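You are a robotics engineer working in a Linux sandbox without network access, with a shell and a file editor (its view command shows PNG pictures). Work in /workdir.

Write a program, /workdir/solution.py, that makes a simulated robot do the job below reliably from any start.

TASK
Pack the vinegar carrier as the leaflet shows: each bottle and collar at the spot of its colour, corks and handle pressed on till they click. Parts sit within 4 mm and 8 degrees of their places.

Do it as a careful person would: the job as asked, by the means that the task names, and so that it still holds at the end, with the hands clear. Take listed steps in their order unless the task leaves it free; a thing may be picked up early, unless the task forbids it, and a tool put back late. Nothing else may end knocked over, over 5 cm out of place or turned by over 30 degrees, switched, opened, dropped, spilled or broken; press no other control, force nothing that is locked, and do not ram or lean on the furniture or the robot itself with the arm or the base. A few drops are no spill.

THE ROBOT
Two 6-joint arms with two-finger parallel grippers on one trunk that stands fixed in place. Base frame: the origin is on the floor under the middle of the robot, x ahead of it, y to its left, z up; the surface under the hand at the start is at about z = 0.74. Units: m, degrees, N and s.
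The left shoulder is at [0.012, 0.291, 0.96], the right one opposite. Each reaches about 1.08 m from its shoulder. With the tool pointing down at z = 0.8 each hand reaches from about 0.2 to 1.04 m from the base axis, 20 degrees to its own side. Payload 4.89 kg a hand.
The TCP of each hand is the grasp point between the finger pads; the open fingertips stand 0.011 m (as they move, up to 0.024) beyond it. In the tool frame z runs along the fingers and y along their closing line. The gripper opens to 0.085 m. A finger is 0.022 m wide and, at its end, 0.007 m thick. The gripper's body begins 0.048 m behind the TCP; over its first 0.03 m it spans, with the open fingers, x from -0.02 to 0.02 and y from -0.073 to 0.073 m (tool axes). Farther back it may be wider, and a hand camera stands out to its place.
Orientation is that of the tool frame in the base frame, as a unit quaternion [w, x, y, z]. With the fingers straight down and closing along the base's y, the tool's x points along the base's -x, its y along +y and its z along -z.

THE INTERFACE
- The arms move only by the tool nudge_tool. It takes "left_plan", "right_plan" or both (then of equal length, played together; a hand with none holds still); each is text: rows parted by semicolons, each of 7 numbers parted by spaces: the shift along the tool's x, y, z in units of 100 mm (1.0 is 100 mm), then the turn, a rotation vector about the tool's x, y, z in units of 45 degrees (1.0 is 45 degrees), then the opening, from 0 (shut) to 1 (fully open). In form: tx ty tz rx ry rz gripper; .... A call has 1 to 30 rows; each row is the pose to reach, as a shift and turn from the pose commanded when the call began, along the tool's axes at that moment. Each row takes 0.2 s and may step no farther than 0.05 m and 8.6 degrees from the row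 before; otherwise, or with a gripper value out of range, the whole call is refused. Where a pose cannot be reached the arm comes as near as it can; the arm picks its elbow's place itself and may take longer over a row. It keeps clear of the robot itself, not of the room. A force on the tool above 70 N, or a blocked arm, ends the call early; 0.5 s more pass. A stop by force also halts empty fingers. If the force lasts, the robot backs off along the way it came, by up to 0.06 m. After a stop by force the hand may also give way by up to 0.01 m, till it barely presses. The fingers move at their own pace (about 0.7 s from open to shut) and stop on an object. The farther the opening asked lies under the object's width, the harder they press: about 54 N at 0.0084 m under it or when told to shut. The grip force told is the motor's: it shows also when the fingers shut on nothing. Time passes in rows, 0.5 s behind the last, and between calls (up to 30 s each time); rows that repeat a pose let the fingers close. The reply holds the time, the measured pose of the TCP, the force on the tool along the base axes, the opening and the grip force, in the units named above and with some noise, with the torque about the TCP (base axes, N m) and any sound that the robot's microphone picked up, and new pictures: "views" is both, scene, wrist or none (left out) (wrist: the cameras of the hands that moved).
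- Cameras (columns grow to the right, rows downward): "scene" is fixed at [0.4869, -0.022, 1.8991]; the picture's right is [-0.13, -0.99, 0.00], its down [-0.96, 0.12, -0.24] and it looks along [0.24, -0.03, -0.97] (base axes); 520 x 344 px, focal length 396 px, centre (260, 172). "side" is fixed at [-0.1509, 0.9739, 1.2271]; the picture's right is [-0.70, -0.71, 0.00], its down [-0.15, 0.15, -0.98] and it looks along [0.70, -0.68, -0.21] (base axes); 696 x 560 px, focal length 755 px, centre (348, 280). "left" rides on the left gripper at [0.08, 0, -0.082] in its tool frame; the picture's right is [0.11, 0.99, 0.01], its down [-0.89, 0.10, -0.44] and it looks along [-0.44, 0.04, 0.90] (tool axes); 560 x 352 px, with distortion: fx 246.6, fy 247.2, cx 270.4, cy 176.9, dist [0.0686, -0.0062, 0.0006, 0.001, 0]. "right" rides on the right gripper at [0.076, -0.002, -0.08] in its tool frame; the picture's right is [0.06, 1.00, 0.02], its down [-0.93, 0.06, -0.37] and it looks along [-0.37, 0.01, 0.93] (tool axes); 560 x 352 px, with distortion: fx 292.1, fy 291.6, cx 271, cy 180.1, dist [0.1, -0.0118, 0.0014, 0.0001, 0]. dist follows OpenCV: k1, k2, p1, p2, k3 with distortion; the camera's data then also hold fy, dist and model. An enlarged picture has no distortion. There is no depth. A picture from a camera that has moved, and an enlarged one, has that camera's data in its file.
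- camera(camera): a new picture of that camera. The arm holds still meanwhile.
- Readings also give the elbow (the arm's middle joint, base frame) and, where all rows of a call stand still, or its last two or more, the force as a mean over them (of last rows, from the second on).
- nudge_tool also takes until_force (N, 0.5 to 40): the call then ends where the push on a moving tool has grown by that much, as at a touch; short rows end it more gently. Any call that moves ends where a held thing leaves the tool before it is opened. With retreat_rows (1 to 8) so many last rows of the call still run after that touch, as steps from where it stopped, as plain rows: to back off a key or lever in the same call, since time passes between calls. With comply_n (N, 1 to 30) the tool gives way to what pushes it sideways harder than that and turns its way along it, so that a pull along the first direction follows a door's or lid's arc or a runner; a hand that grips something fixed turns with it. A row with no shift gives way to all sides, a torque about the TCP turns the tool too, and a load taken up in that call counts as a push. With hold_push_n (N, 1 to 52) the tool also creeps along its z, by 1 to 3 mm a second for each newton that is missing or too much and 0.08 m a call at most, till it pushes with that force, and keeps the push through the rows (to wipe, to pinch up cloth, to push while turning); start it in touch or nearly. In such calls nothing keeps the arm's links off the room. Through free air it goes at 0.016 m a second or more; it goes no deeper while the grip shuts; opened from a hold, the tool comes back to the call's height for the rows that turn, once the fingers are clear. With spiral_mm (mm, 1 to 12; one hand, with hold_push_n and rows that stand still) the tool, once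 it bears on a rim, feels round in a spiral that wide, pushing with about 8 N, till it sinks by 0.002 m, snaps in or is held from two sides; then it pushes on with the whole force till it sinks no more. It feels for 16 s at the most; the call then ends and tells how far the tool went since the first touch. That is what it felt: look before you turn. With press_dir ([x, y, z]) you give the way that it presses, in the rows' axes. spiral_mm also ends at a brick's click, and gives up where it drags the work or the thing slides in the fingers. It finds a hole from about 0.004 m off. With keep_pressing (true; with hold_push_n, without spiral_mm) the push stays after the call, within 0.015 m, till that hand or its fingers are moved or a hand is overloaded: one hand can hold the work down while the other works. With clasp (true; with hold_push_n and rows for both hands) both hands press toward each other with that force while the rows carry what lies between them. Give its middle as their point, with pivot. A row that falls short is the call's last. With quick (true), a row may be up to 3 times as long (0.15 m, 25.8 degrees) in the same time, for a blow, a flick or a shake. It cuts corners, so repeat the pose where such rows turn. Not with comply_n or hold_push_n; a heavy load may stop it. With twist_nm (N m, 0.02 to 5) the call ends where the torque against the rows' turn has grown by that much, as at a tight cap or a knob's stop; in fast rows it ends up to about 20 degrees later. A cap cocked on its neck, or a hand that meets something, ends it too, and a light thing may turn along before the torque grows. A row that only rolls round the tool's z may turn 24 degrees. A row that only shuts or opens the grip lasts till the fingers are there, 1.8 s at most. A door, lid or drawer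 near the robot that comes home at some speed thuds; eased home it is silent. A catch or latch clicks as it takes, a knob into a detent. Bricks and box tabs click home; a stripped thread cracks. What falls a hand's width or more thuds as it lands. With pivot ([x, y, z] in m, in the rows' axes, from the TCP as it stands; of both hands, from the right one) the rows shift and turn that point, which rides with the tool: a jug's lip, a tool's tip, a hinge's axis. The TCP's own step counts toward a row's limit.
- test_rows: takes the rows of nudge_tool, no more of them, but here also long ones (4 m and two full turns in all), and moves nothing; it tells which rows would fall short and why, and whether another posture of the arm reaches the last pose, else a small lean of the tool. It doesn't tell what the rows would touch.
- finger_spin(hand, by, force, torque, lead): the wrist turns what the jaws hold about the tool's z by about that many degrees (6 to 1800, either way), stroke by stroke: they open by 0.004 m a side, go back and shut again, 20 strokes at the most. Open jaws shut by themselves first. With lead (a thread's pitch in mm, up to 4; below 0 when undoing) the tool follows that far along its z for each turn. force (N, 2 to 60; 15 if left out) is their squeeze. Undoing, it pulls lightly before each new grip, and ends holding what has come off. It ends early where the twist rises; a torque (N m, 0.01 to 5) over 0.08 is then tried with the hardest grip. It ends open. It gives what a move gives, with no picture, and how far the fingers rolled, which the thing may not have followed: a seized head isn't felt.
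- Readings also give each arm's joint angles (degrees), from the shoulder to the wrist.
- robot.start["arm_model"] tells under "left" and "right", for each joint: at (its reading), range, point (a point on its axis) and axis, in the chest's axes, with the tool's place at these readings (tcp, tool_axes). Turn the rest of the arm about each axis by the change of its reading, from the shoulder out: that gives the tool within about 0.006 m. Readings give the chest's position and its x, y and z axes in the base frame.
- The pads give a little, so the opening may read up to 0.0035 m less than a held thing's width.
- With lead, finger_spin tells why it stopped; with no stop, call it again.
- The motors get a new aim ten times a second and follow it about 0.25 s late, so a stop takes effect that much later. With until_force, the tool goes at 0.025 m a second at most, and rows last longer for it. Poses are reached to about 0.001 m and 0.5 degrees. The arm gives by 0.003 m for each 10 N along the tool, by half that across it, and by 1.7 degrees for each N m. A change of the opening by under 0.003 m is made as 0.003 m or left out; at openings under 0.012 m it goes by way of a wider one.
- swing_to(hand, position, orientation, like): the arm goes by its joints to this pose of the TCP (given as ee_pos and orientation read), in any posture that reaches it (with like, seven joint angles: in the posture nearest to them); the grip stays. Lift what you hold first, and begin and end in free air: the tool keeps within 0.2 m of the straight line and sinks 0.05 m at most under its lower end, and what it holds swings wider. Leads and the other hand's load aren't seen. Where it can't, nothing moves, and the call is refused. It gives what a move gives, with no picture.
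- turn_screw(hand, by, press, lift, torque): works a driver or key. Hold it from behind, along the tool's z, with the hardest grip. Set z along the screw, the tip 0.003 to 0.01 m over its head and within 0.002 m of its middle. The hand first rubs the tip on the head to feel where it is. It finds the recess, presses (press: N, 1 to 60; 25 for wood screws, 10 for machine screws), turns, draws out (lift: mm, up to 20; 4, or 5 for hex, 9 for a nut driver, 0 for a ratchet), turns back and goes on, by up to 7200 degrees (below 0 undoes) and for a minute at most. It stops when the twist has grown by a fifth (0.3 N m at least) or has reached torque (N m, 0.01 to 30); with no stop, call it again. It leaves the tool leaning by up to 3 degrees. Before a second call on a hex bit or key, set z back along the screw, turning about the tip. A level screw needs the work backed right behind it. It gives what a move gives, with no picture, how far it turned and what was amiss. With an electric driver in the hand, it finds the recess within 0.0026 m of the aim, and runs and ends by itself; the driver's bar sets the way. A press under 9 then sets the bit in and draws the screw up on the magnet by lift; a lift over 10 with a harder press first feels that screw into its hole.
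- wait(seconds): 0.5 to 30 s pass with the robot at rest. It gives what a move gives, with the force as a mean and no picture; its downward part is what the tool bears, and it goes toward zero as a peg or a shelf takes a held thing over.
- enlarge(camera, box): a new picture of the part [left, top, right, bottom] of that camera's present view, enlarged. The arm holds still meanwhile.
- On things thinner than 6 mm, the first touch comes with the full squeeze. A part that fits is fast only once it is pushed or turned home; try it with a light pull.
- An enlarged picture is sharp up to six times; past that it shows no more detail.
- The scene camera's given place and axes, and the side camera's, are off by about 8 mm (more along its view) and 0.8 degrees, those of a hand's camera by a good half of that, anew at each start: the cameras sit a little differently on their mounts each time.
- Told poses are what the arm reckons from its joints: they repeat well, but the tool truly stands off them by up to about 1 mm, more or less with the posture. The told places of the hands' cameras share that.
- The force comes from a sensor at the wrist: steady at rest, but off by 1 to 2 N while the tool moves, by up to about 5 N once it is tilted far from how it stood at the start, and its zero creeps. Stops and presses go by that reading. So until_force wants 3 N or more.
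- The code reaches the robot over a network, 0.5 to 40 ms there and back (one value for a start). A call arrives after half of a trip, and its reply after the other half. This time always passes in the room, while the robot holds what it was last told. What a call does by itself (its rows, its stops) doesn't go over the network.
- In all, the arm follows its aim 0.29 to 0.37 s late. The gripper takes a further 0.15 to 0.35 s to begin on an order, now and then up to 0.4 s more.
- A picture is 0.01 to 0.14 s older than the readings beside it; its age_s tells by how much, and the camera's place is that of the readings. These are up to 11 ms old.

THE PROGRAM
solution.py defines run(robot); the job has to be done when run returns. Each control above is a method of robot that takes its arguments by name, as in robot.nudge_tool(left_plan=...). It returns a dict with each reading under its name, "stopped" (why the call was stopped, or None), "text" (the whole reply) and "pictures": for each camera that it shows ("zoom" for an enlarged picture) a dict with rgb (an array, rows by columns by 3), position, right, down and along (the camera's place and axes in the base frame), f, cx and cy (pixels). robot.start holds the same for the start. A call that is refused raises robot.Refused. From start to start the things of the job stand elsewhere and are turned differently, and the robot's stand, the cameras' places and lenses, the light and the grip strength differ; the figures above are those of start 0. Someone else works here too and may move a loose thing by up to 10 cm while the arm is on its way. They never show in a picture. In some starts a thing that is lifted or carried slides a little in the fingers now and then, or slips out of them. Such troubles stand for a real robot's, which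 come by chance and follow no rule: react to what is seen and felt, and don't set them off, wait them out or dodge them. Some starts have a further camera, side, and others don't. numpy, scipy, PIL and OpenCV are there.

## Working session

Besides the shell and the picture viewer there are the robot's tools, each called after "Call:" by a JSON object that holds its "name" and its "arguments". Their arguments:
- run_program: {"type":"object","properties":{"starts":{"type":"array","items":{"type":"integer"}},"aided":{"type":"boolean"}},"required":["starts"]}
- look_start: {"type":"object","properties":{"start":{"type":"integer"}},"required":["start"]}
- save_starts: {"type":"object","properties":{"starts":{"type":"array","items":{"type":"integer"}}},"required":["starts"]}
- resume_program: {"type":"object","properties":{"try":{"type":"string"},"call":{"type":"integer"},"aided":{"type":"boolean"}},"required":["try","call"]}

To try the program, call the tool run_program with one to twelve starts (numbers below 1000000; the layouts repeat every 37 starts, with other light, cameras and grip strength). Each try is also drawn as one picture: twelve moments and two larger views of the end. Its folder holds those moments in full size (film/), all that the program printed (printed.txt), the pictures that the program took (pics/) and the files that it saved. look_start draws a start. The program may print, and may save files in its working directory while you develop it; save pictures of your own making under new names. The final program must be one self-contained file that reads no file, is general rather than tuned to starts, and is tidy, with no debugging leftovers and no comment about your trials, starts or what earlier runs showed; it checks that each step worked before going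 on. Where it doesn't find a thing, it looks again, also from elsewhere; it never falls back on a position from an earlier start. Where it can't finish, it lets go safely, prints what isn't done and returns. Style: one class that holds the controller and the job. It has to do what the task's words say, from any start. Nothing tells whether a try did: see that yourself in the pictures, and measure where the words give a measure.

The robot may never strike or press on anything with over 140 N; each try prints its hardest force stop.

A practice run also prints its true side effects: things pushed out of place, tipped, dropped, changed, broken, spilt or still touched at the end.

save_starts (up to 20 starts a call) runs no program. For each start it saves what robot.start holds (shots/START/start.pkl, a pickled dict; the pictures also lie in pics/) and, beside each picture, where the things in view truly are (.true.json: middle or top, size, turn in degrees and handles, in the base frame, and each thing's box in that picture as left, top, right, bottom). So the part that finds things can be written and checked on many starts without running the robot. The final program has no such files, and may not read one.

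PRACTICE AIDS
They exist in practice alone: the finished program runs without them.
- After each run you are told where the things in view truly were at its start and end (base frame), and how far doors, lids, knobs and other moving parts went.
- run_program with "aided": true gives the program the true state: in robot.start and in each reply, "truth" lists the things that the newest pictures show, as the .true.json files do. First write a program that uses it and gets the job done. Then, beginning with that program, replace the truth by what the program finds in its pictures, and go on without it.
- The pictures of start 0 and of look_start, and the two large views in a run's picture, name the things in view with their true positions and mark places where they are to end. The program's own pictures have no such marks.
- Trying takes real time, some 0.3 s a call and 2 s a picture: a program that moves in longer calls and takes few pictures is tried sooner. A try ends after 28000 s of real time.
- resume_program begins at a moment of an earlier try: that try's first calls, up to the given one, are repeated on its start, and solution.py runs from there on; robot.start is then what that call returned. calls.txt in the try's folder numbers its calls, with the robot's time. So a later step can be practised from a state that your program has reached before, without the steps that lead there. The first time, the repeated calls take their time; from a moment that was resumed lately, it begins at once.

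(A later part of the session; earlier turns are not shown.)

View /workdir/v/a.png

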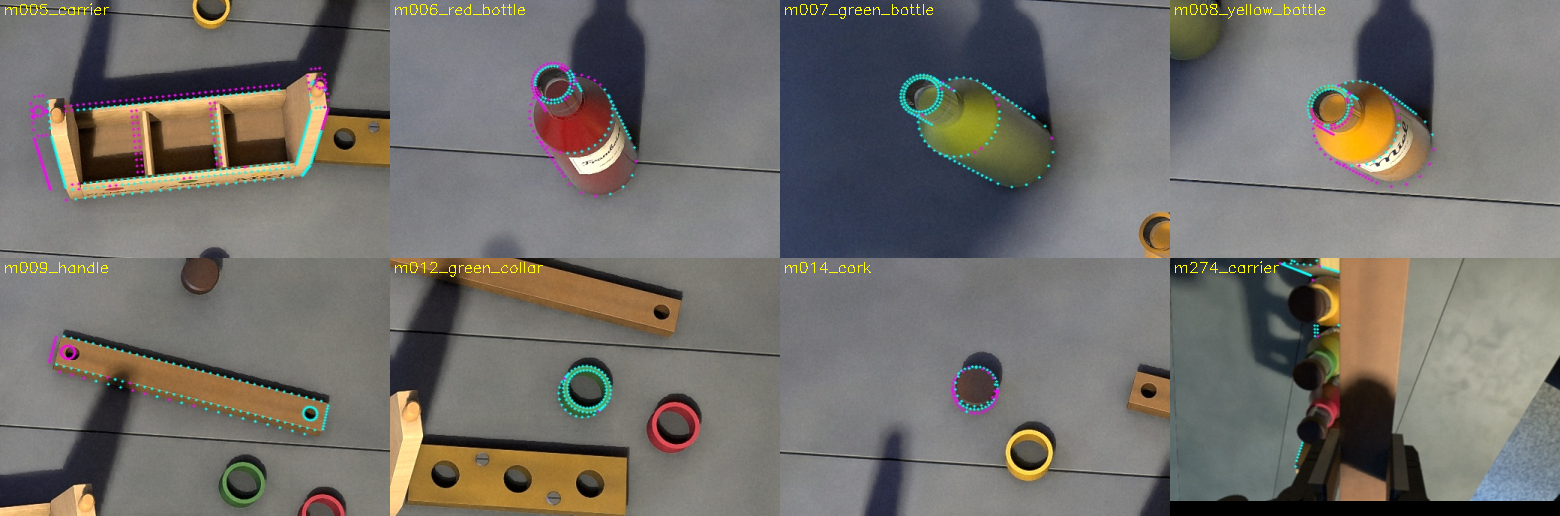

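```bash
cd /workdir && wc -l src/*.py && cat src/a_shapes.py src/b_vision.py
```

```text
  264 src/a_shapes.py
  200 src/b_vision.py
  111 src/c_find.py
  109 src/d_arms.py
  731 src/e_job.py
 1415 total
"""Packs the vinegar carrier: bottles, collars, corks, handle.

Things are found by fitting their outlines to the edges in the pictures: first in the
scene camera, then from close by in the hand cameras, whose mounts are measured on the
carrier. Lengths are in metres and angles in degrees; a pose is a 4 x 4 matrix.
"""
from copy import copy
from itertools import permutations
from types import SimpleNamespace

import cv2
import numpy as np
from scipy.spatial import ConvexHull, cKDTree
from scipy.spatial.transform import Rotation

MM = 0.001
COLOURS = ("red", "green", "yellow")

# Proportions of the kit; its common scale is measured at each start.
FLOOR, WALL, POST_TOP, PEG_TOP = 8 * MM, 61 * MM, 204.5 * MM, 221 * MM
CELL_PITCH, POST_AT = 62 * MM, 96.5 * MM
BOTTLE_RADIUS, BOTTLE_HEIGHT, NECK_FOOT, COLLAR_SEAT = 26 * MM, 172 * MM, 136 * MM, 134 * MM
COLLAR_HEIGHT, CORK_STEM, CORK_HEIGHT, HANDLE_HEIGHT = 16 * MM, 16 * MM, 28 * MM, 16 * MM


# ---------------------------------------------------------------- poses

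def pose_of(place=(0, 0, 0), turn=(0, 0, 0)):
    """Pose from a position and a rotation vector."""
    pose = np.eye(4)
    pose[:3, :3] = cv2.Rodrigues(np.radians(np.asarray(turn, float)))[0]
    pose[:3, 3] = place
    return pose


def inverse(pose):
    return np.linalg.inv(pose)


def apply(pose, points):
    return np.asarray(points) @ pose[:3, :3].T + pose[:3, 3]


def shifted(pose, shift):
    return pose_of(shift) @ pose


def at_height(pose, z):
    return shifted(pose, (0, 0, z - pose[2, 3]))


def turned_in_place(pose, turn):
    return pose_of(pose[:3, 3], turn) @ shifted(pose, -pose[:3, 3])


def turn_of(pose):
    return Rotation.from_matrix(pose[:3, :3]).as_rotvec(degrees=True)


def bearing(vector):
    return float(np.degrees(np.arctan2(vector[1], vector[0])))


def toward(angle):
    return np.array([np.cos(np.radians(angle)), np.sin(np.radians(angle)), 0.0])


def wrapped(angle, period=360):
    return (angle + period / 2) % period - period / 2


def tilt_of(pose):
    return float(np.degrees(np.arccos(np.clip(pose[2, 2], -1, 1))))


def length(vectors):
    return np.linalg.norm(vectors, axis=-1)


def apart(a, b):
    """Level distance between two poses."""
    return length(a[:2, 3] - b[:2, 3])


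def unit(vectors):
    return vectors / (length(vectors)[..., None] + 1e-12)


def grid(xs, ys):
    return np.array([(x, y, 0.0) for x in xs for y in ys])


def disc(radius, step):
    """Level offsets on a grid within a radius, nearest first."""
    ticks = np.arange(-(radius // step), radius // step + 1) * step
    offsets = grid(ticks, ticks)
    offsets = offsets[length(offsets) <= radius + 1e-9]
    return offsets[np.argsort(length(offsets), kind="stable")]


# ---------------------------------------------------------------- shapes (built in mm)

def solid(corners):
    """Convex body, as its corners and its bounding planes."""
    corners = np.asarray(corners, float) * MM
    planes = np.unique(ConvexHull(corners).equations.round(7), axis=0)
    return SimpleNamespace(corners=corners, planes=planes)


def block(xs, ys, zs):
    return solid([(x, y, z) for x in xs for y in ys for z in zs])


def ring(radius, z, x=0.0, count=36):
    """Points and tangents of a level circle."""
    angles = np.arange(count) * 2 * np.pi / count
    cos, sin = np.cos(angles), np.sin(angles)
    return np.c_[x + radius * cos, radius * sin, z + 0 * cos, -sin, cos, 0 * cos]


def polyline(*corners, step=5.0):
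    """Points and tangents along straight edges."""
    parts = []
    for a, b in zip(np.array(corners[:-1], float), np.array(corners[1:], float)):
        count = max(3, int(length(b - a) / step))
        along = (np.arange(count)[:, None] + 1) / (count + 1)
        parts.append(np.c_[a + along * (b - a), np.tile(unit(b - a), (count, 1))])
    return np.vstack(parts)


def turned(*profile, x=0.0):
    """Convex body of revolution from (radius, z) pairs."""
    return solid(np.vstack([ring(radius, z, x, 20)[:, :3] for radius, z in profile]))


def shape(solids, edges, skin, flanks=(), turns=(0,)):
    """Bodies, sharp edges, points that bear the thing's colour, and conical faces
    (x, lower radius, lower z, upper radius, upper z, samples) whose outline depends on the eye.
    `turns` are the ways in which the thing may stand; bodies added to `cargo` hide parts of it."""
    corners = np.vstack([body.corners for body in solids])
    middle, half = (corners.min(0) + corners.max(0)) / 2, np.ptp(corners, axis=0) / 2
    square = ring(1.3, 0, count=16)[:, :3].clip(-1, 1)
    return SimpleNamespace(solids=solids, edges=np.vstack(edges) * [MM, MM, MM, 1, 1, 1], flanks=flanks,
                           skin=np.vstack(skin)[:, :3] * MM, around=middle * (1, 1, 0) + square * (half + 0.015),
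                           turns=turns, round=len(turns) == 1, corners=corners, middle=middle, half=half,
                           radius=length(corners - middle).max(), cargo=[])


def carrier_shape():
    top, rim = 204.5, 61
    gable = [(-33.3, 0), (-33.7, 67), (-13.9, top), (13.9, top), (33.7, 67), (33.3, 0)]
    solids, edges, skin, flanks = [block((-102.5, 102.5), (-33.3, 33.3), (0, 8))], [], [], []
    for side in (-1, 1):
        inner, outer, peg = side * 90.5, side * 102.5, side * 96.5
        wall, divider = (side * 29.6, side * 33.7), (side * 29.5, side * 33.4)
        solids += [solid([(x, y, z) for x in (inner, outer) for y, z in gable]),
                   block((-inner, inner), wall, (8, rim)),
                   block(divider, (-29.6, 29.6), (0, 59.5)),
                   turned((5, top), (5, 218), (3.5, 221), x=peg)]
        edges += [polyline(*[(outer, y, z) for y, z in gable + gable[:1]]),
                  polyline(*[(inner, y, z) for y, z in gable[1:-1]]),
                  polyline((-outer, side * 33.3, 0), (outer, side * 33.3, 0), step=8),
                  ring(3.5, 221, peg, 10)]
        edges += [polyline((inner, y, top), (outer, y, top)) for y in (-13.9, 13.9)]
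        edges += [polyline((-inner, y, rim), (inner, y, rim)) for y in wall]
        edges += [polyline((x, -29.6, 59.5), (x, 29.6, 59.5)) for x in divider]
        skin += [polyline((-inner, side * 31, rim), (inner, side * 31, rim), step=25),
                 polyline((peg, 0, 40), (peg, 0, top), step=25)]
        flanks.append((peg, 5, top, 5, 218, 3))
    return shape(solids, edges, skin, flanks, turns=range(0, 180, 6))


def bottle_shape():
    body, shoulder, neck, foot, top = 26, 110.5, 12.5, 136, 172
    return shape([turned((body, 0), (body, shoulder), (neck, foot)), turned((neck, foot), (neck, top))],
                 [ring(neck, top), ring(10.5, top), ring(body, shoulder), ring(body, 2, count=16)],
                 [ring(21, 121, count=16)],
                 [(0, body, 10, body, shoulder, 12), (0, body, shoulder, neck, foot, 4),
                  (0, neck, foot, neck, top, 8)])


def collar_shape():
    return shape([turned((16.5, 0), (16.5, 16))], [ring(16.5, 16), ring(13.5, 16), ring(16.5, 0, count=24)],
                 [ring(15, 16, count=16)], [(0, 16.5, 0, 16.5, 16, 3)])


def cork_shape():
    return shape([turned((15, 17), (15, 26), (13.5, 28)), turned((9, 0), (9, 17))],
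                 [ring(15, 26), ring(15, 17), ring(13.5, 28, count=18), ring(9, 0, count=18)],
                 [ring(10, 28, count=10), ring(4, 28, count=4)],
                 [(0, 15, 17, 15, 26, 3), (0, 9, 0, 9, 17, 3)])


def leaflet_shape():
    sheet = [(-210, 0, 4), (210, 0, 4), (210, 148, 261), (-210, 148, 261)]
    return shape([solid(sheet + [(x, y, 0) for x in (-210, 210) for y in (0, 190)])],
                 [polyline(*sheet, sheet[0], step=12)],
                 [polyline((-210, 148 * up, 4 + 257 * up), (210, 148 * up, 4 + 257 * up), step=25)
                  for up in np.linspace(0.03, 0.97, 10)], turns=range(-140, -39, 4))


def bar_shape(half_length, half_width, height, holes, hole_radius):
    corners = [(-half_length, -half_width), (half_length, -half_width),
               (half_length, half_width), (-half_length, half_width)]
    edges = [ring(hole_radius, height, x, 20) for x in holes]
    for index, (a, b) in enumerate(zip(corners, corners[1:] + corners[:1])):
        edges += [polyline((*a, height), (*b, height), step=2.5 if index % 2 else 6),
                  polyline((*a, 0), (*b, 0), step=10)]
    skin = [polyline((-half_length, y, height), (half_length, y, height), step=18)
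            for y in (-0.6 * half_width, 0.6 * half_width)]
    return shape([block((-half_length, half_length), (-half_width, half_width), (0, height))],
                 edges, skin, turns=range(0, 180, 6))


SHAPES = {"carrier": carrier_shape(), "bottle": bottle_shape(), "collar": collar_shape(),
          "cork": cork_shape(), "handle": bar_shape(108.5, 12, 16, (-96.5, 96.5), 5.3),
          "rack": bar_shape(75, 20, 20, (-50, 0, 50), 9.5), "leaflet": leaflet_shape()}


def placed(bodies, pose, scale=1.0):
    """The bodies of a shape in the base frame."""
    result = []
    for body in bodies:
        normals = body.planes[:, :3] @ pose[:3, :3].T
        result.append(SimpleNamespace(corners=apply(pose, body.corners * scale),
                                      planes=np.c_[normals, body.planes[:, 3] * scale - normals @ pose[:3, 3]]))
    return result


def hidden(points, eye, bodies):
    """Which points have one of the bodies between them and the eye."""
    result = np.zeros(len(points), bool)
    for body in bodies:
        outside = points @ body.planes[:, :3].T + body.planes[:, 3] + 0.15 * MM
        rate = (eye - points) @ body.planes[:, :3].T + 1e-12
        crossing = -outside / rate
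        enters = np.where(rate < 0, crossing, 0).max(1).clip(min=0)
        leaves = np.where(rate > 0, crossing, 1).min(1).clip(max=1)
        result |= enters < leaves
    return result


def gap_to(points, bodies):
    """About how far each point lies from the nearest body."""
    gaps = [(points @ body.planes[:, :3].T + body.planes[:, 3]).max(-1) for body in bodies]
    return np.min([np.ones(points.shape[:-1]), *gaps], 0)


def outline(model, eye):
    """Points and tangents of the edges that show from the eye, all in the shape's frame."""
    parts = [model.edges]
    for *cone, count in model.flanks:
        x, r0, z0, r1, z1 = np.array(cone) * MM
        off = eye[:2] - (x, 0)
        cosine = (r0 + (r1 - r0) * (eye[2] - z0) / (z1 - z0)) / (length(off) + 1e-9)
        if abs(cosine) < 0.9:
            for side in (-1, 1):
                out = toward(bearing(off) + side * np.degrees(np.arccos(cosine)))
                a, b = out * r0 + (x, 0, z0), out * r1 + (x, 0, z1)
                along = (np.arange(count)[:, None] + 0.5) / count
                parts.append(np.c_[a + along * (b - a), np.tile(unit(b - a), (count, 1))])
    edges = np.vstack(parts)
    edges = edges[length(np.cross(edges[:, 3:], unit(eye - edges[:, :3]))) > 0.15]
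    return edges[~hidden(edges[:, :3], eye, model.solids + model.cargo)]


# ---------------------------------------------------------------- pictures

def camera_pose(picture):
    pose = pose_of(picture["position"])
    axes = np.array([picture["right"], picture["down"], picture["along"]], float).T
    pose[:3, :3] = Rotation.from_matrix(axes).as_matrix()
    return pose


def make_view(picture, mount=np.eye(4), bias=(0, 0, 0), blinds=()):
    """A picture made ready for measuring. Its layers are brightness and two colour contrasts.
    `mount` and `bias` correct the camera's told pose; `blinds` block the sight."""
    rgb, f, centre = np.asarray(picture["rgb"]), picture["f"], np.array([picture["cx"], picture["cy"]])
    if picture.get("dist") is not None:
        lens = np.array([[f, 0, centre[0]], [0, picture["fy"], centre[1]], [0, 0, 1]])
        ideal = np.array([[f, 0, centre[0]], [0, f, centre[1]], [0, 0, 1]])
        maps = cv2.initUndistortRectifyMap(lens, np.array(picture["dist"], float), None, ideal,
                                           rgb.shape[1::-1], cv2.CV_32FC1)
        rgb = cv2.remap(rgb, *maps, cv2.INTER_LINEAR, borderMode=cv2.BORDER_REPLICATE)
    red, green, blue = cv2.split(cv2.GaussianBlur(rgb.astype(np.float32), (0, 0), 0.9))
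    layers = cv2.merge([(red + green + blue) / 3, 2 * (red - green), 0.75 * (red + green) - 1.5 * blue])
    return SimpleNamespace(rgb=rgb, layers=layers, f=f, centre=centre - 0.5, size=np.array(rgb.shape[1::-1]),
                           pose=shifted(camera_pose(picture), bias) @ mount, blinds=list(blinds), cache={})


def project(view, points, pose=None):
    pose = view.pose if pose is None else pose
    local = (points - pose[:3, 3]) @ pose[:3, :3]
    return view.centre + view.f * local[..., :2] / local[..., 2:].clip(min=0.01)


def rays(view, pixels):
    flat = (np.asarray(pixels, float) - view.centre) / view.f
    return np.concatenate([flat, np.ones_like(flat[..., :1])], -1) @ view.pose[:3, :3].T


def on_level(view, pixels, z):
    """Where the pixels' rays meet a level plane."""
    along = rays(view, pixels)
    return view.pose[:3, 3] + along * (z - view.pose[2, 3]) / along[..., 2:].clip(max=-0.05)


def pixels_per_metre(view, points):
    return view.f / ((points - view.pose[:3, 3]) @ view.pose[:3, 2]).clip(min=0.01)


def in_frame(view, pixels, margin=3):
    return ((pixels >= margin) & (pixels < view.size - margin)).all(-1)


def sample(image, pixels):
    """Interpolated values at a two-dimensional array of pixels."""
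    pixels = pixels.astype(np.float32)
    return np.concatenate([cv2.remap(image, pixels[start:start + 30000], None, cv2.INTER_LINEAR,
                                     borderMode=cv2.BORDER_REPLICATE)
                           for start in range(0, len(pixels), 30000)])


def without_border(image):
    image[[0, -1]] = 0
    image[:, [0, -1]] = 0
    return image


def edge_noise(view):
    """Size of the layers' slope where there is no edge."""
    if "noise" not in view.cache:
        slope = (view.layers[::3, 2:] - view.layers[::3, :-2]) / 2
        view.cache["noise"] = float(np.median(length(slope))) + 0.1
    return view.cache["noise"]


def edge_field(view, blur):
    """Edge directions as double-angle vectors, about 1 long on any clear edge, spread over `blur` pixels."""
    blur = max(0.5, round(2 * blur) / 2)
    if blur not in view.cache:
        gx, gy = (cv2.Sobel(view.layers, cv2.CV_32F, *order, scale=1 / 8) for order in ((1, 0), (0, 1)))
        xx, yy, xy = (gx * gx).sum(2), (gy * gy).sum(2), (gx * gy).sum(2)
        tensor = cv2.GaussianBlur(cv2.merge([xx - yy, 2 * xy, xx + yy]), (0, 0), blur)
        floor = (3.5 * edge_noise(view)) ** 2
        field = cv2.GaussianBlur(tensor[..., :2] / (tensor[..., 2:] + floor), (0, 0), blur / 2)
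        view.cache[blur] = without_border(field)
    return view.cache[blur]


def visible_edges(view, model, pose, scale, bodies=()):
    """Outline points (shape's frame, unscaled) that the view shows, with pixels and unit normals."""
    eye = view.pose[:3, 3]
    edges = outline(model, apply(inverse(pose), eye) / scale)
    points = apply(pose, edges[:, :3] * scale)
    pixels = project(view, points)
    along = unit(project(view, points + 0.1 * MM * edges[:, 3:] @ pose[:3, :3].T) - pixels)
    shown = in_frame(view, pixels) & ~hidden(points, eye, [*view.blinds, *bodies])
    return SimpleNamespace(points=edges[shown, :3], pixels=pixels[shown], share=shown.mean(),
                           normals=along[shown][:, ::-1] * (1, -1),
                           density=pixels_per_metre(view, points[shown]))


def match_edges(view, edges, reach):
    """Looks across each outline point, within `reach` metres, for the picture's edge.
    Adds where it is (`found`), how far off in pixels (`off`) and how clear, 0 to 1."""
    span = np.maximum(reach * edges.density, 2.0)[:, None]
    steps = np.linspace(-1, 1, 2 * int(min(span.max(), 30) * 1.5) + 3)
    across = edges.normals[:, None]
    line = edges.pixels[:, None] + (steps * span)[..., None] * across

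    def slope(direction):
        return length(sample(view.layers, line + direction) - sample(view.layers, line - direction)) / 2

    strength, sideways = slope(across), slope(across[..., ::-1] * (1, -1))
    before, here, after = strength[:, :-2], strength[:, 1:-1], strength[:, 2:]
    clear = (here - 1.5 * sideways[:, 1:-1]).clip(min=0) * (here >= before) * (here > after)
    rows, best = np.arange(len(line)), (np.sqrt(clear) * (1 - 0.7 * steps[1:-1] ** 2)).argmax(1)
    a, b, c = before[rows, best], here[rows, best], after[rows, best]
    between = (0.5 * (a - c) / np.minimum(a - 2 * b + c, -1e-9)).clip(-0.5, 0.5)
    edges.off = (steps[best + 1] + between * (steps[1] - steps[0])) * span[:, 0]
    edges.found = edges.pixels + edges.off[:, None] * edges.normals
    edges.clear = (clear[rows, best] / (2 * edge_noise(view)) - 0.25).clip(0, 1)
    return edges


def fit(views, model, pose, scale, slack, bodies=(), reaches=(3, 2, 1.2, 0.8, 0.6), axes=np.eye(3),
        loose_mount=False):
    """Draws a shape's outline onto the edges in the views.

    `slack` tells how far the guess may be off: shift along the axes (mm), turn about them, and
    size (percent); 0 holds a value fixed. With `loose_mount` the camera's mount
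    is fitted too, and the views' poses are corrected. `support` in the result is the share of
    the visible outline that lies on an edge."""
    slack = np.r_[slack, np.multiply((3, 3, 7, 0.4, 0.4, 0.4), loose_mount)]
    free, values = np.flatnonzero(slack), np.zeros(13)
    pivot = apply(pose, model.middle * scale)
    cameras = [view.pose for view in views]

    def state(v):
        return (pose_of(pivot + axes @ v[:3] * MM, axes @ v[3:6]) @ shifted(pose, -pivot),
                scale * (1 + v[6] / 100), pose_of(v[7:10] * MM, v[10:]))

    def matches(reach):
        where, size, mount = state(values)
        result = []
        for view, camera in zip(views, cameras):
            view.pose = camera @ mount
            edges = visible_edges(view, model, where, size, bodies)
            if len(edges.points) >= 8:
                edges.tolerance = np.maximum(0.3 * reach * MM * edges.density, 0.5)
                result.append((view, camera, match_edges(view, edges, reach * MM)))
        return result

    def misses(v, pairs):
        where, size, mount = state(v)
        return np.concatenate([((project(view, apply(where, e.points * size), camera @ mount) - e.found)
                                * e.normals).sum(1) / e.tolerance for view, camera, e in pairs])

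    for reach in reaches:
        pairs = matches(reach)
        if not pairs or not len(free):
            break
        clear = np.concatenate([edges.clear for _, _, edges in pairs])
        miss = misses(values, pairs)
        slopes = np.stack([(misses(values + 0.01 * np.eye(13)[k], pairs) - miss) / 0.01 for k in free], 1)
        step = np.zeros(len(free))
        for _ in range(5):
            weighted = slopes.T * clear / (1 + (miss + slopes @ step) ** 2)
            step = -np.linalg.solve(weighted @ slopes + np.diag(slack[free] ** -2),
                                    weighted @ miss + values[free] * slack[free] ** -2)
        values[free] += step
    shown = [edges for _, _, edges in matches(0.8)]
    hits = [e.clear * (np.abs(e.off) < np.maximum(0.6 * MM * e.density, 1.0)) for e in shown]
    where, size, mount = state(values)
    return SimpleNamespace(pose=where, scale=size, mount=mount, shown=shown,
                           support=float(np.concatenate(hits).mean()) if hits else 0.0,
                           share=max([edges.share for edges in shown], default=0.0))


def edge_scores(view, model, pose, scale, offsets, step, bodies=()):
    """How well the outline lies along edges when the thing is shifted by each offset."""
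    edges = visible_edges(view, model, pose, scale, bodies)
    if edges.share < 0.2:
        return np.zeros(len(offsets))
    thin = slice(None, None, 1 + len(edges.points) // 160)
    points, (nx, ny) = apply(pose, edges.points[thin] * scale), edges.normals[thin].T
    field = edge_field(view, 0.4 * step * np.median(edges.density))
    found = sample(field, project(view, points + offsets[:, None]))
    return (found * np.c_[nx * nx - ny * ny, 2 * nx * ny]).sum(2).mean(1)


def search(view, model, pose, scale, radius, step, swing, bodies=()):
    """The pose near a guess, shifted level and turned by up to `swing`, that suits the edges best,
    with its score."""
    offsets = disc(radius, step)
    best = (-np.inf, pose)
    for turn in [0] if model.round else np.linspace(-swing, swing, 9):
        start = turned_in_place(pose, (0, 0, turn))
        scores = edge_scores(view, model, start, scale, offsets, step, bodies)
        if scores.max() > best[0]:
            best = (scores.max(), shifted(start, offsets[scores.argmax()]))
    return best
```

```bash
cd /workdir && cat src/c_find.py src/d_arms.py
```

```text
# ---------------------------------------------------------------- finding things

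# Colour against the table's: hue, how far it may stray, and the least saturation.
PAINTS = {"carrier": (65, 15, 0.35), "handle": (58, 18, 0.4), "rack": (50, 25, 0.3), "cork": (32, 32, 0.16),
          "red bottle": (22, 20, 0.4), "yellow bottle": (74, 20, 0.55), "green bottle": (82, 20, 0.55),
          "red collar": (20, 20, 0.5), "yellow collar": (75, 15, 0.55), "green collar": (150, 35, 0.22)}


def make_thing(kind, colour=None):
    return SimpleNamespace(kind=kind, colour=colour, name=f"{colour} {kind}" if colour else kind,
                           model=copy(SHAPES[kind]), pose=None, scale=1.0, hue=0.0, known=False, seated=False, done=False)


def bodies_of(things):
    return [body for thing in things for body in placed(thing.model.solids, thing.pose, thing.scale)]


def chroma(view):
    """Red against green and yellow against blue, without the picture's colour cast."""
    if "chroma" not in view.cache:
        red, green, blue = cv2.split(np.log(cv2.GaussianBlur(view.rgb.astype(np.float32), (0, 0), 0.8) + 6))
        parts = [part - np.median(part[::3, ::3]) for part in (red - green, (red + green) / 2 - blue)]
        view.cache["chroma"] = cv2.merge(parts)
    return view.cache["chroma"]


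def paint_map(view, thing, bodies=()):
    """1 where the picture has the thing's colour, -1 where it hasn't, 0 where other things cover it."""
    if thing.kind == "leaflet":
        light = cv2.dilate(view.rgb.min(2), np.ones((3, 3), np.uint8))
        match = light > 0.8 * np.percentile(light, 98)
    else:
        hue, stray, least = PAINTS[thing.name]
        strengths, hues = cv2.cartToPolar(*cv2.split(chroma(view)), angleInDegrees=True)
        off = np.abs(wrapped(hues - hue))
        match = (1 + (stray - off) / 10).clip(0, 1) * (1.5 * strengths / least - 0.5).clip(0, 1)
    paint = 2 * match.astype(np.float32) - 1
    for body in [*bodies, *view.blinds]:
        corners = project(view, body.corners).clip(-1e4, 1e4)
        cv2.fillConvexPoly(paint, cv2.convexHull(corners.round().astype(np.int32)), 0)
    return without_border(paint)


def likely_poses(view, thing, paint, places, count):
    """The upright poses, among the places, at which the thing's colour stands out best."""
    model = thing.model
    places = places[in_frame(view, project(view, places + model.skin[0] * (0, 0, 1)))]
    if not len(places):
        return []

    def painted(points, turn):
        offsets = apply(pose_of(turn=(0, 0, turn)), points * thing.scale)
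        return sample(paint, project(view, places[:, None] + offsets)).mean(1)

    scores = np.array([painted(model.skin, turn) - 0.5 * painted(model.around, turn) for turn in model.turns])
    best, poses = scores.max(0), []
    while len(poses) < count and best.max() > 0:
        index = best.argmax()
        poses.append(pose_of(places[index], (0, 0, model.turns[scores[:, index].argmax()])))
        best[length(places - places[index]) < 0.022] = -1
    return poses


def sightings(view, thing, middle, radius, bodies):
    """Fits of the thing, standing level with `middle` and within the radius of it, the likeliest first.
    Each has a `merit` for its outline and colour, and the `hue` that was seen."""
    model, results = thing.model, []

    def free(places):
        return gap_to(places + (0, 0, 0.012), bodies) > 0.007

    places = middle + disc(radius, 0.004 + model.radius / 20)
    paint = paint_map(view, thing, [body for body in bodies if body.corners[:, 2].max() > middle[2] + 0.04])
    step = 0.002 + model.radius / 60
    guesses = [search(view, model, pose, thing.scale, 5.5 * step, step, 6)
               for pose in likely_poses(view, thing, paint, places[free(places)], 40 if model.round else 8)]
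    guesses = sorted((guess for guess in guesses if free(guess[1][:3, 3])), key=lambda guess: -guess[0])
    for _, pose in guesses[:6]:
        slack = (9, 9, 0, 0, 0, 0, 0) if model.round else (9, 9, 0, 0, 0, 3, 3)
        result = fit([view], model, pose, thing.scale, slack, bodies, np.array([2, 1.5, 1, 0.7, 0.5]) * step / MM)
        skin = project(view, apply(result.pose, model.skin * result.scale))[None]
        painted = sample(paint, skin)[0]
        share = painted.clip(min=0).sum() / (np.abs(painted).sum() + 1)
        result.hue = bearing(painted.clip(min=0) @ sample(chroma(view), skin)[0])
        result.merit = result.support * min(1, result.share / 0.6) * min(1, 0.2 + 1.5 * share)
        results.append(result)
    results.sort(key=lambda result: -result.merit)
    return [result for index, result in enumerate(results)
            if all(apart(result.pose, better.pose) > 0.008 for better in results[:index])]


def spot_votes(view, carrier, bodies):
    """For each long wall in view, how clearly it shows each order of the coloured spots."""
    hues = {"red": 0, "green": 175, "yellow": 80}
    patch = disc(3 * MM, MM)[:, (0, 2, 1)]
    eye, votes = view.pose[:3, 3], {}
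    for side in (-1, 1):
        spots = np.array([(cell * CELL_PITCH, side * 34.5 * MM, 43 * MM) for cell in (-1, 0, 1)])
        points = [apply(carrier.pose, (spots[:, None] + patch + (beside, 0, 0)) * carrier.scale)
                  for beside in (0, -16 * MM, 16 * MM)]
        pixels = [project(view, patches) for patches in points]
        if side * unit(eye - points[0][1, 0]) @ carrier.pose[:3, 1] > 0.15:
            shown = in_frame(view, pixels[0][:, 0]) & ~hidden(points[0][:, 0], eye, [*view.blinds, *bodies])
            spot, before, after = (np.median(sample(chroma(view), patches), axis=1) for patches in pixels)
            contrast = (spot - (before + after) / 2) * shown[:, None]
            for order in permutations(COLOURS):
                votes[side, order] = sum(min(0.3, seen @ toward(hues[colour])[:2])
                                         for colour, seen in zip(order, contrast))
    return votes


# ---------------------------------------------------------------- the arms

FULL_OPENING = 0.085
UPPER_ARM, FOREARM, WRIST_ASIDE, WRIST_AHEAD, HAND_LENGTH = 0.425, 0.392, 0.134, 0.1, 0.242
TRAVEL = 0.30       # height of the TCP over the table at which the hand clears everything
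EASY_REACH = 0.85   # from an arm's foot, with the hand upright at that height


def tool_pose(place, heading):
    """The hand pointing down, with its camera looking toward the heading."""
    return pose_of(place, (0, 0, heading)) @ pose_of(turn=(0, 180, 0))


def heading_of(pose):
    return bearing(pose[:3, 1]) - 90


def leaned(tool, way, angle):
    return turned_in_place(tool, angle * toward(way - 90))


def tip_reach(opening):
    """How far the fingertips stand beyond the TCP."""
    return np.interp(opening, (0.026, 0.047, 0.066, 0.085), (0.0235, 0.021, 0.017, 0.0105))


def told_pose(reply, name):
    pose = pose_of(reply[f"{name}_ee_pos"])
    pose[:3, :3] = Rotation.from_quat(np.roll(reply[f"{name}_orientation"], -1)).as_matrix()
    return pose


def arm_for(hand, tool):
    """The arm's posture for a pose of the TCP: where its joints are, and if it gets there."""
    wrist = apply(tool, (0, 0, -HAND_LENGTH))
    out = wrist - hand.foot
    swing = bearing(out) + hand.side * np.degrees(np.arcsin(min(1, WRIST_ASIDE / length(out[:2]))))
    across = toward(swing + 90)
    ahead = unit(np.cross(tool[:3, 2], across))
    knuckle = wrist - WRIST_AHEAD * ahead
    end = knuckle + hand.side * WRIST_ASIDE * across
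    stretch, line = length(end - hand.foot), unit(end - hand.foot)
    along = min(UPPER_ARM, (stretch ** 2 + UPPER_ARM ** 2 - FOREARM ** 2) / (2 * stretch))
    elbow = hand.foot + along * line + np.sqrt(UPPER_ARM ** 2 - along ** 2) * np.cross(line, across)
    twist = bearing((-ahead @ tool[:3, 0], -ahead @ tool[:3, 1]))
    return SimpleNamespace(joints=(wrist, knuckle, end, elbow), swing=swing, twist=twist,
                           spare=UPPER_ARM + FOREARM - 0.008 - stretch)


def reaches(hand, tool):
    arm = arm_for(hand, tool)
    return arm.spare > 0 and abs(arm.twist) < 165


def within_reach(hand, tool):
    """The pose, leaned outward as little as it takes for the arm to get there."""
    way = bearing(tool[:3, 3] - hand.foot)
    for _ in range(25):
        if arm_for(hand, tool).spare > 0:
            break
        tool = leaned(tool, way, 1.5)
    return tool


def between(start, end, pace, spin=0.0):
    """Poses from one to the other, in steps that a row may take; `spin` tells which way round."""
    shift = end[:3, 3] - start[:3, 3]
    rest = turn_of(end @ inverse(turned_in_place(start, (0, 0, spin))))
    count = max(1, int(np.ceil(max(length(shift) / pace, (abs(spin) + length(rest)) / 8) - 0.02)))
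    return [shifted(turned_in_place(turned_in_place(start, (0, 0, part * spin)), part * rest), part * shift)
            for part in np.arange(1, count + 1) / count]


def rows_to(hand, start, end, pace):
    """A straight way for the TCP on which the wrist stays within its range."""
    before, after = arm_for(hand, start), arm_for(hand, end)
    rows = [start]
    for pose in between(start, end, pace, after.swing + after.twist - before.swing - before.twist):
        rows += between(rows[-1], within_reach(hand, pose), 0.048)
    return rows[1:]


def finger_bodies(opening):
    half, tip = opening / 2 / MM, tip_reach(opening) / MM
    section = [(half + 0.5, tip), (half + 8, tip), (half + 14, tip - 38), (half + 0.5, tip - 38)]
    return [solid([(x, side * y, z) for x in (-11.5, 11.5) for y, z in section]) for side in (-1, 1)]


def arm_spheres(hand, tool, opening):
    """Centres and radii of spheres that cover the fingers, hand, camera, wrist and forearm."""
    half, tip = opening / 2 / MM, tip_reach(opening) / MM
    spheres = [(87, 0, -94, 22), (55, 0, -110, 15)] + [(0, 0, z, 41) for z in (-90, -120, -150, -180, -210)]
    for side in (-1, 1):
        spheres += [(x, side * (half + 4), tip - up, 5) for x in (-7, 7) for up in (5, 20)]
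        spheres += [(0, side * (half + 9), tip - 40, 13), (0, side * (half + 16), tip - 56, 18),
                    (0, side * (30 + 0.6 * half), -65, 20)]
    spheres = np.array(spheres) * MM
    joints = arm_for(hand, tool).joints
    links = np.vstack([np.linspace(a, b, count) for a, b, count in zip(joints, joints[1:], (3, 4, 9))])
    return np.vstack([apply(tool, spheres[:, :3]), links]), np.r_[spheres[:, 3], np.full(len(links), 0.05)]


def clearance(hand, tool, opening, obstacles):
    """The least gap between the arm and the obstacle points, on the way down to this pose too."""
    centres, radii = arm_spheres(hand, tool, opening)
    dx, dy, dz = (centres[:, None, k] - obstacles[:, k] for k in range(3))
    return float((np.sqrt((dx * dx + dy * dy + dz.clip(min=0) ** 2).min(1, initial=1)) - radii).min())
```

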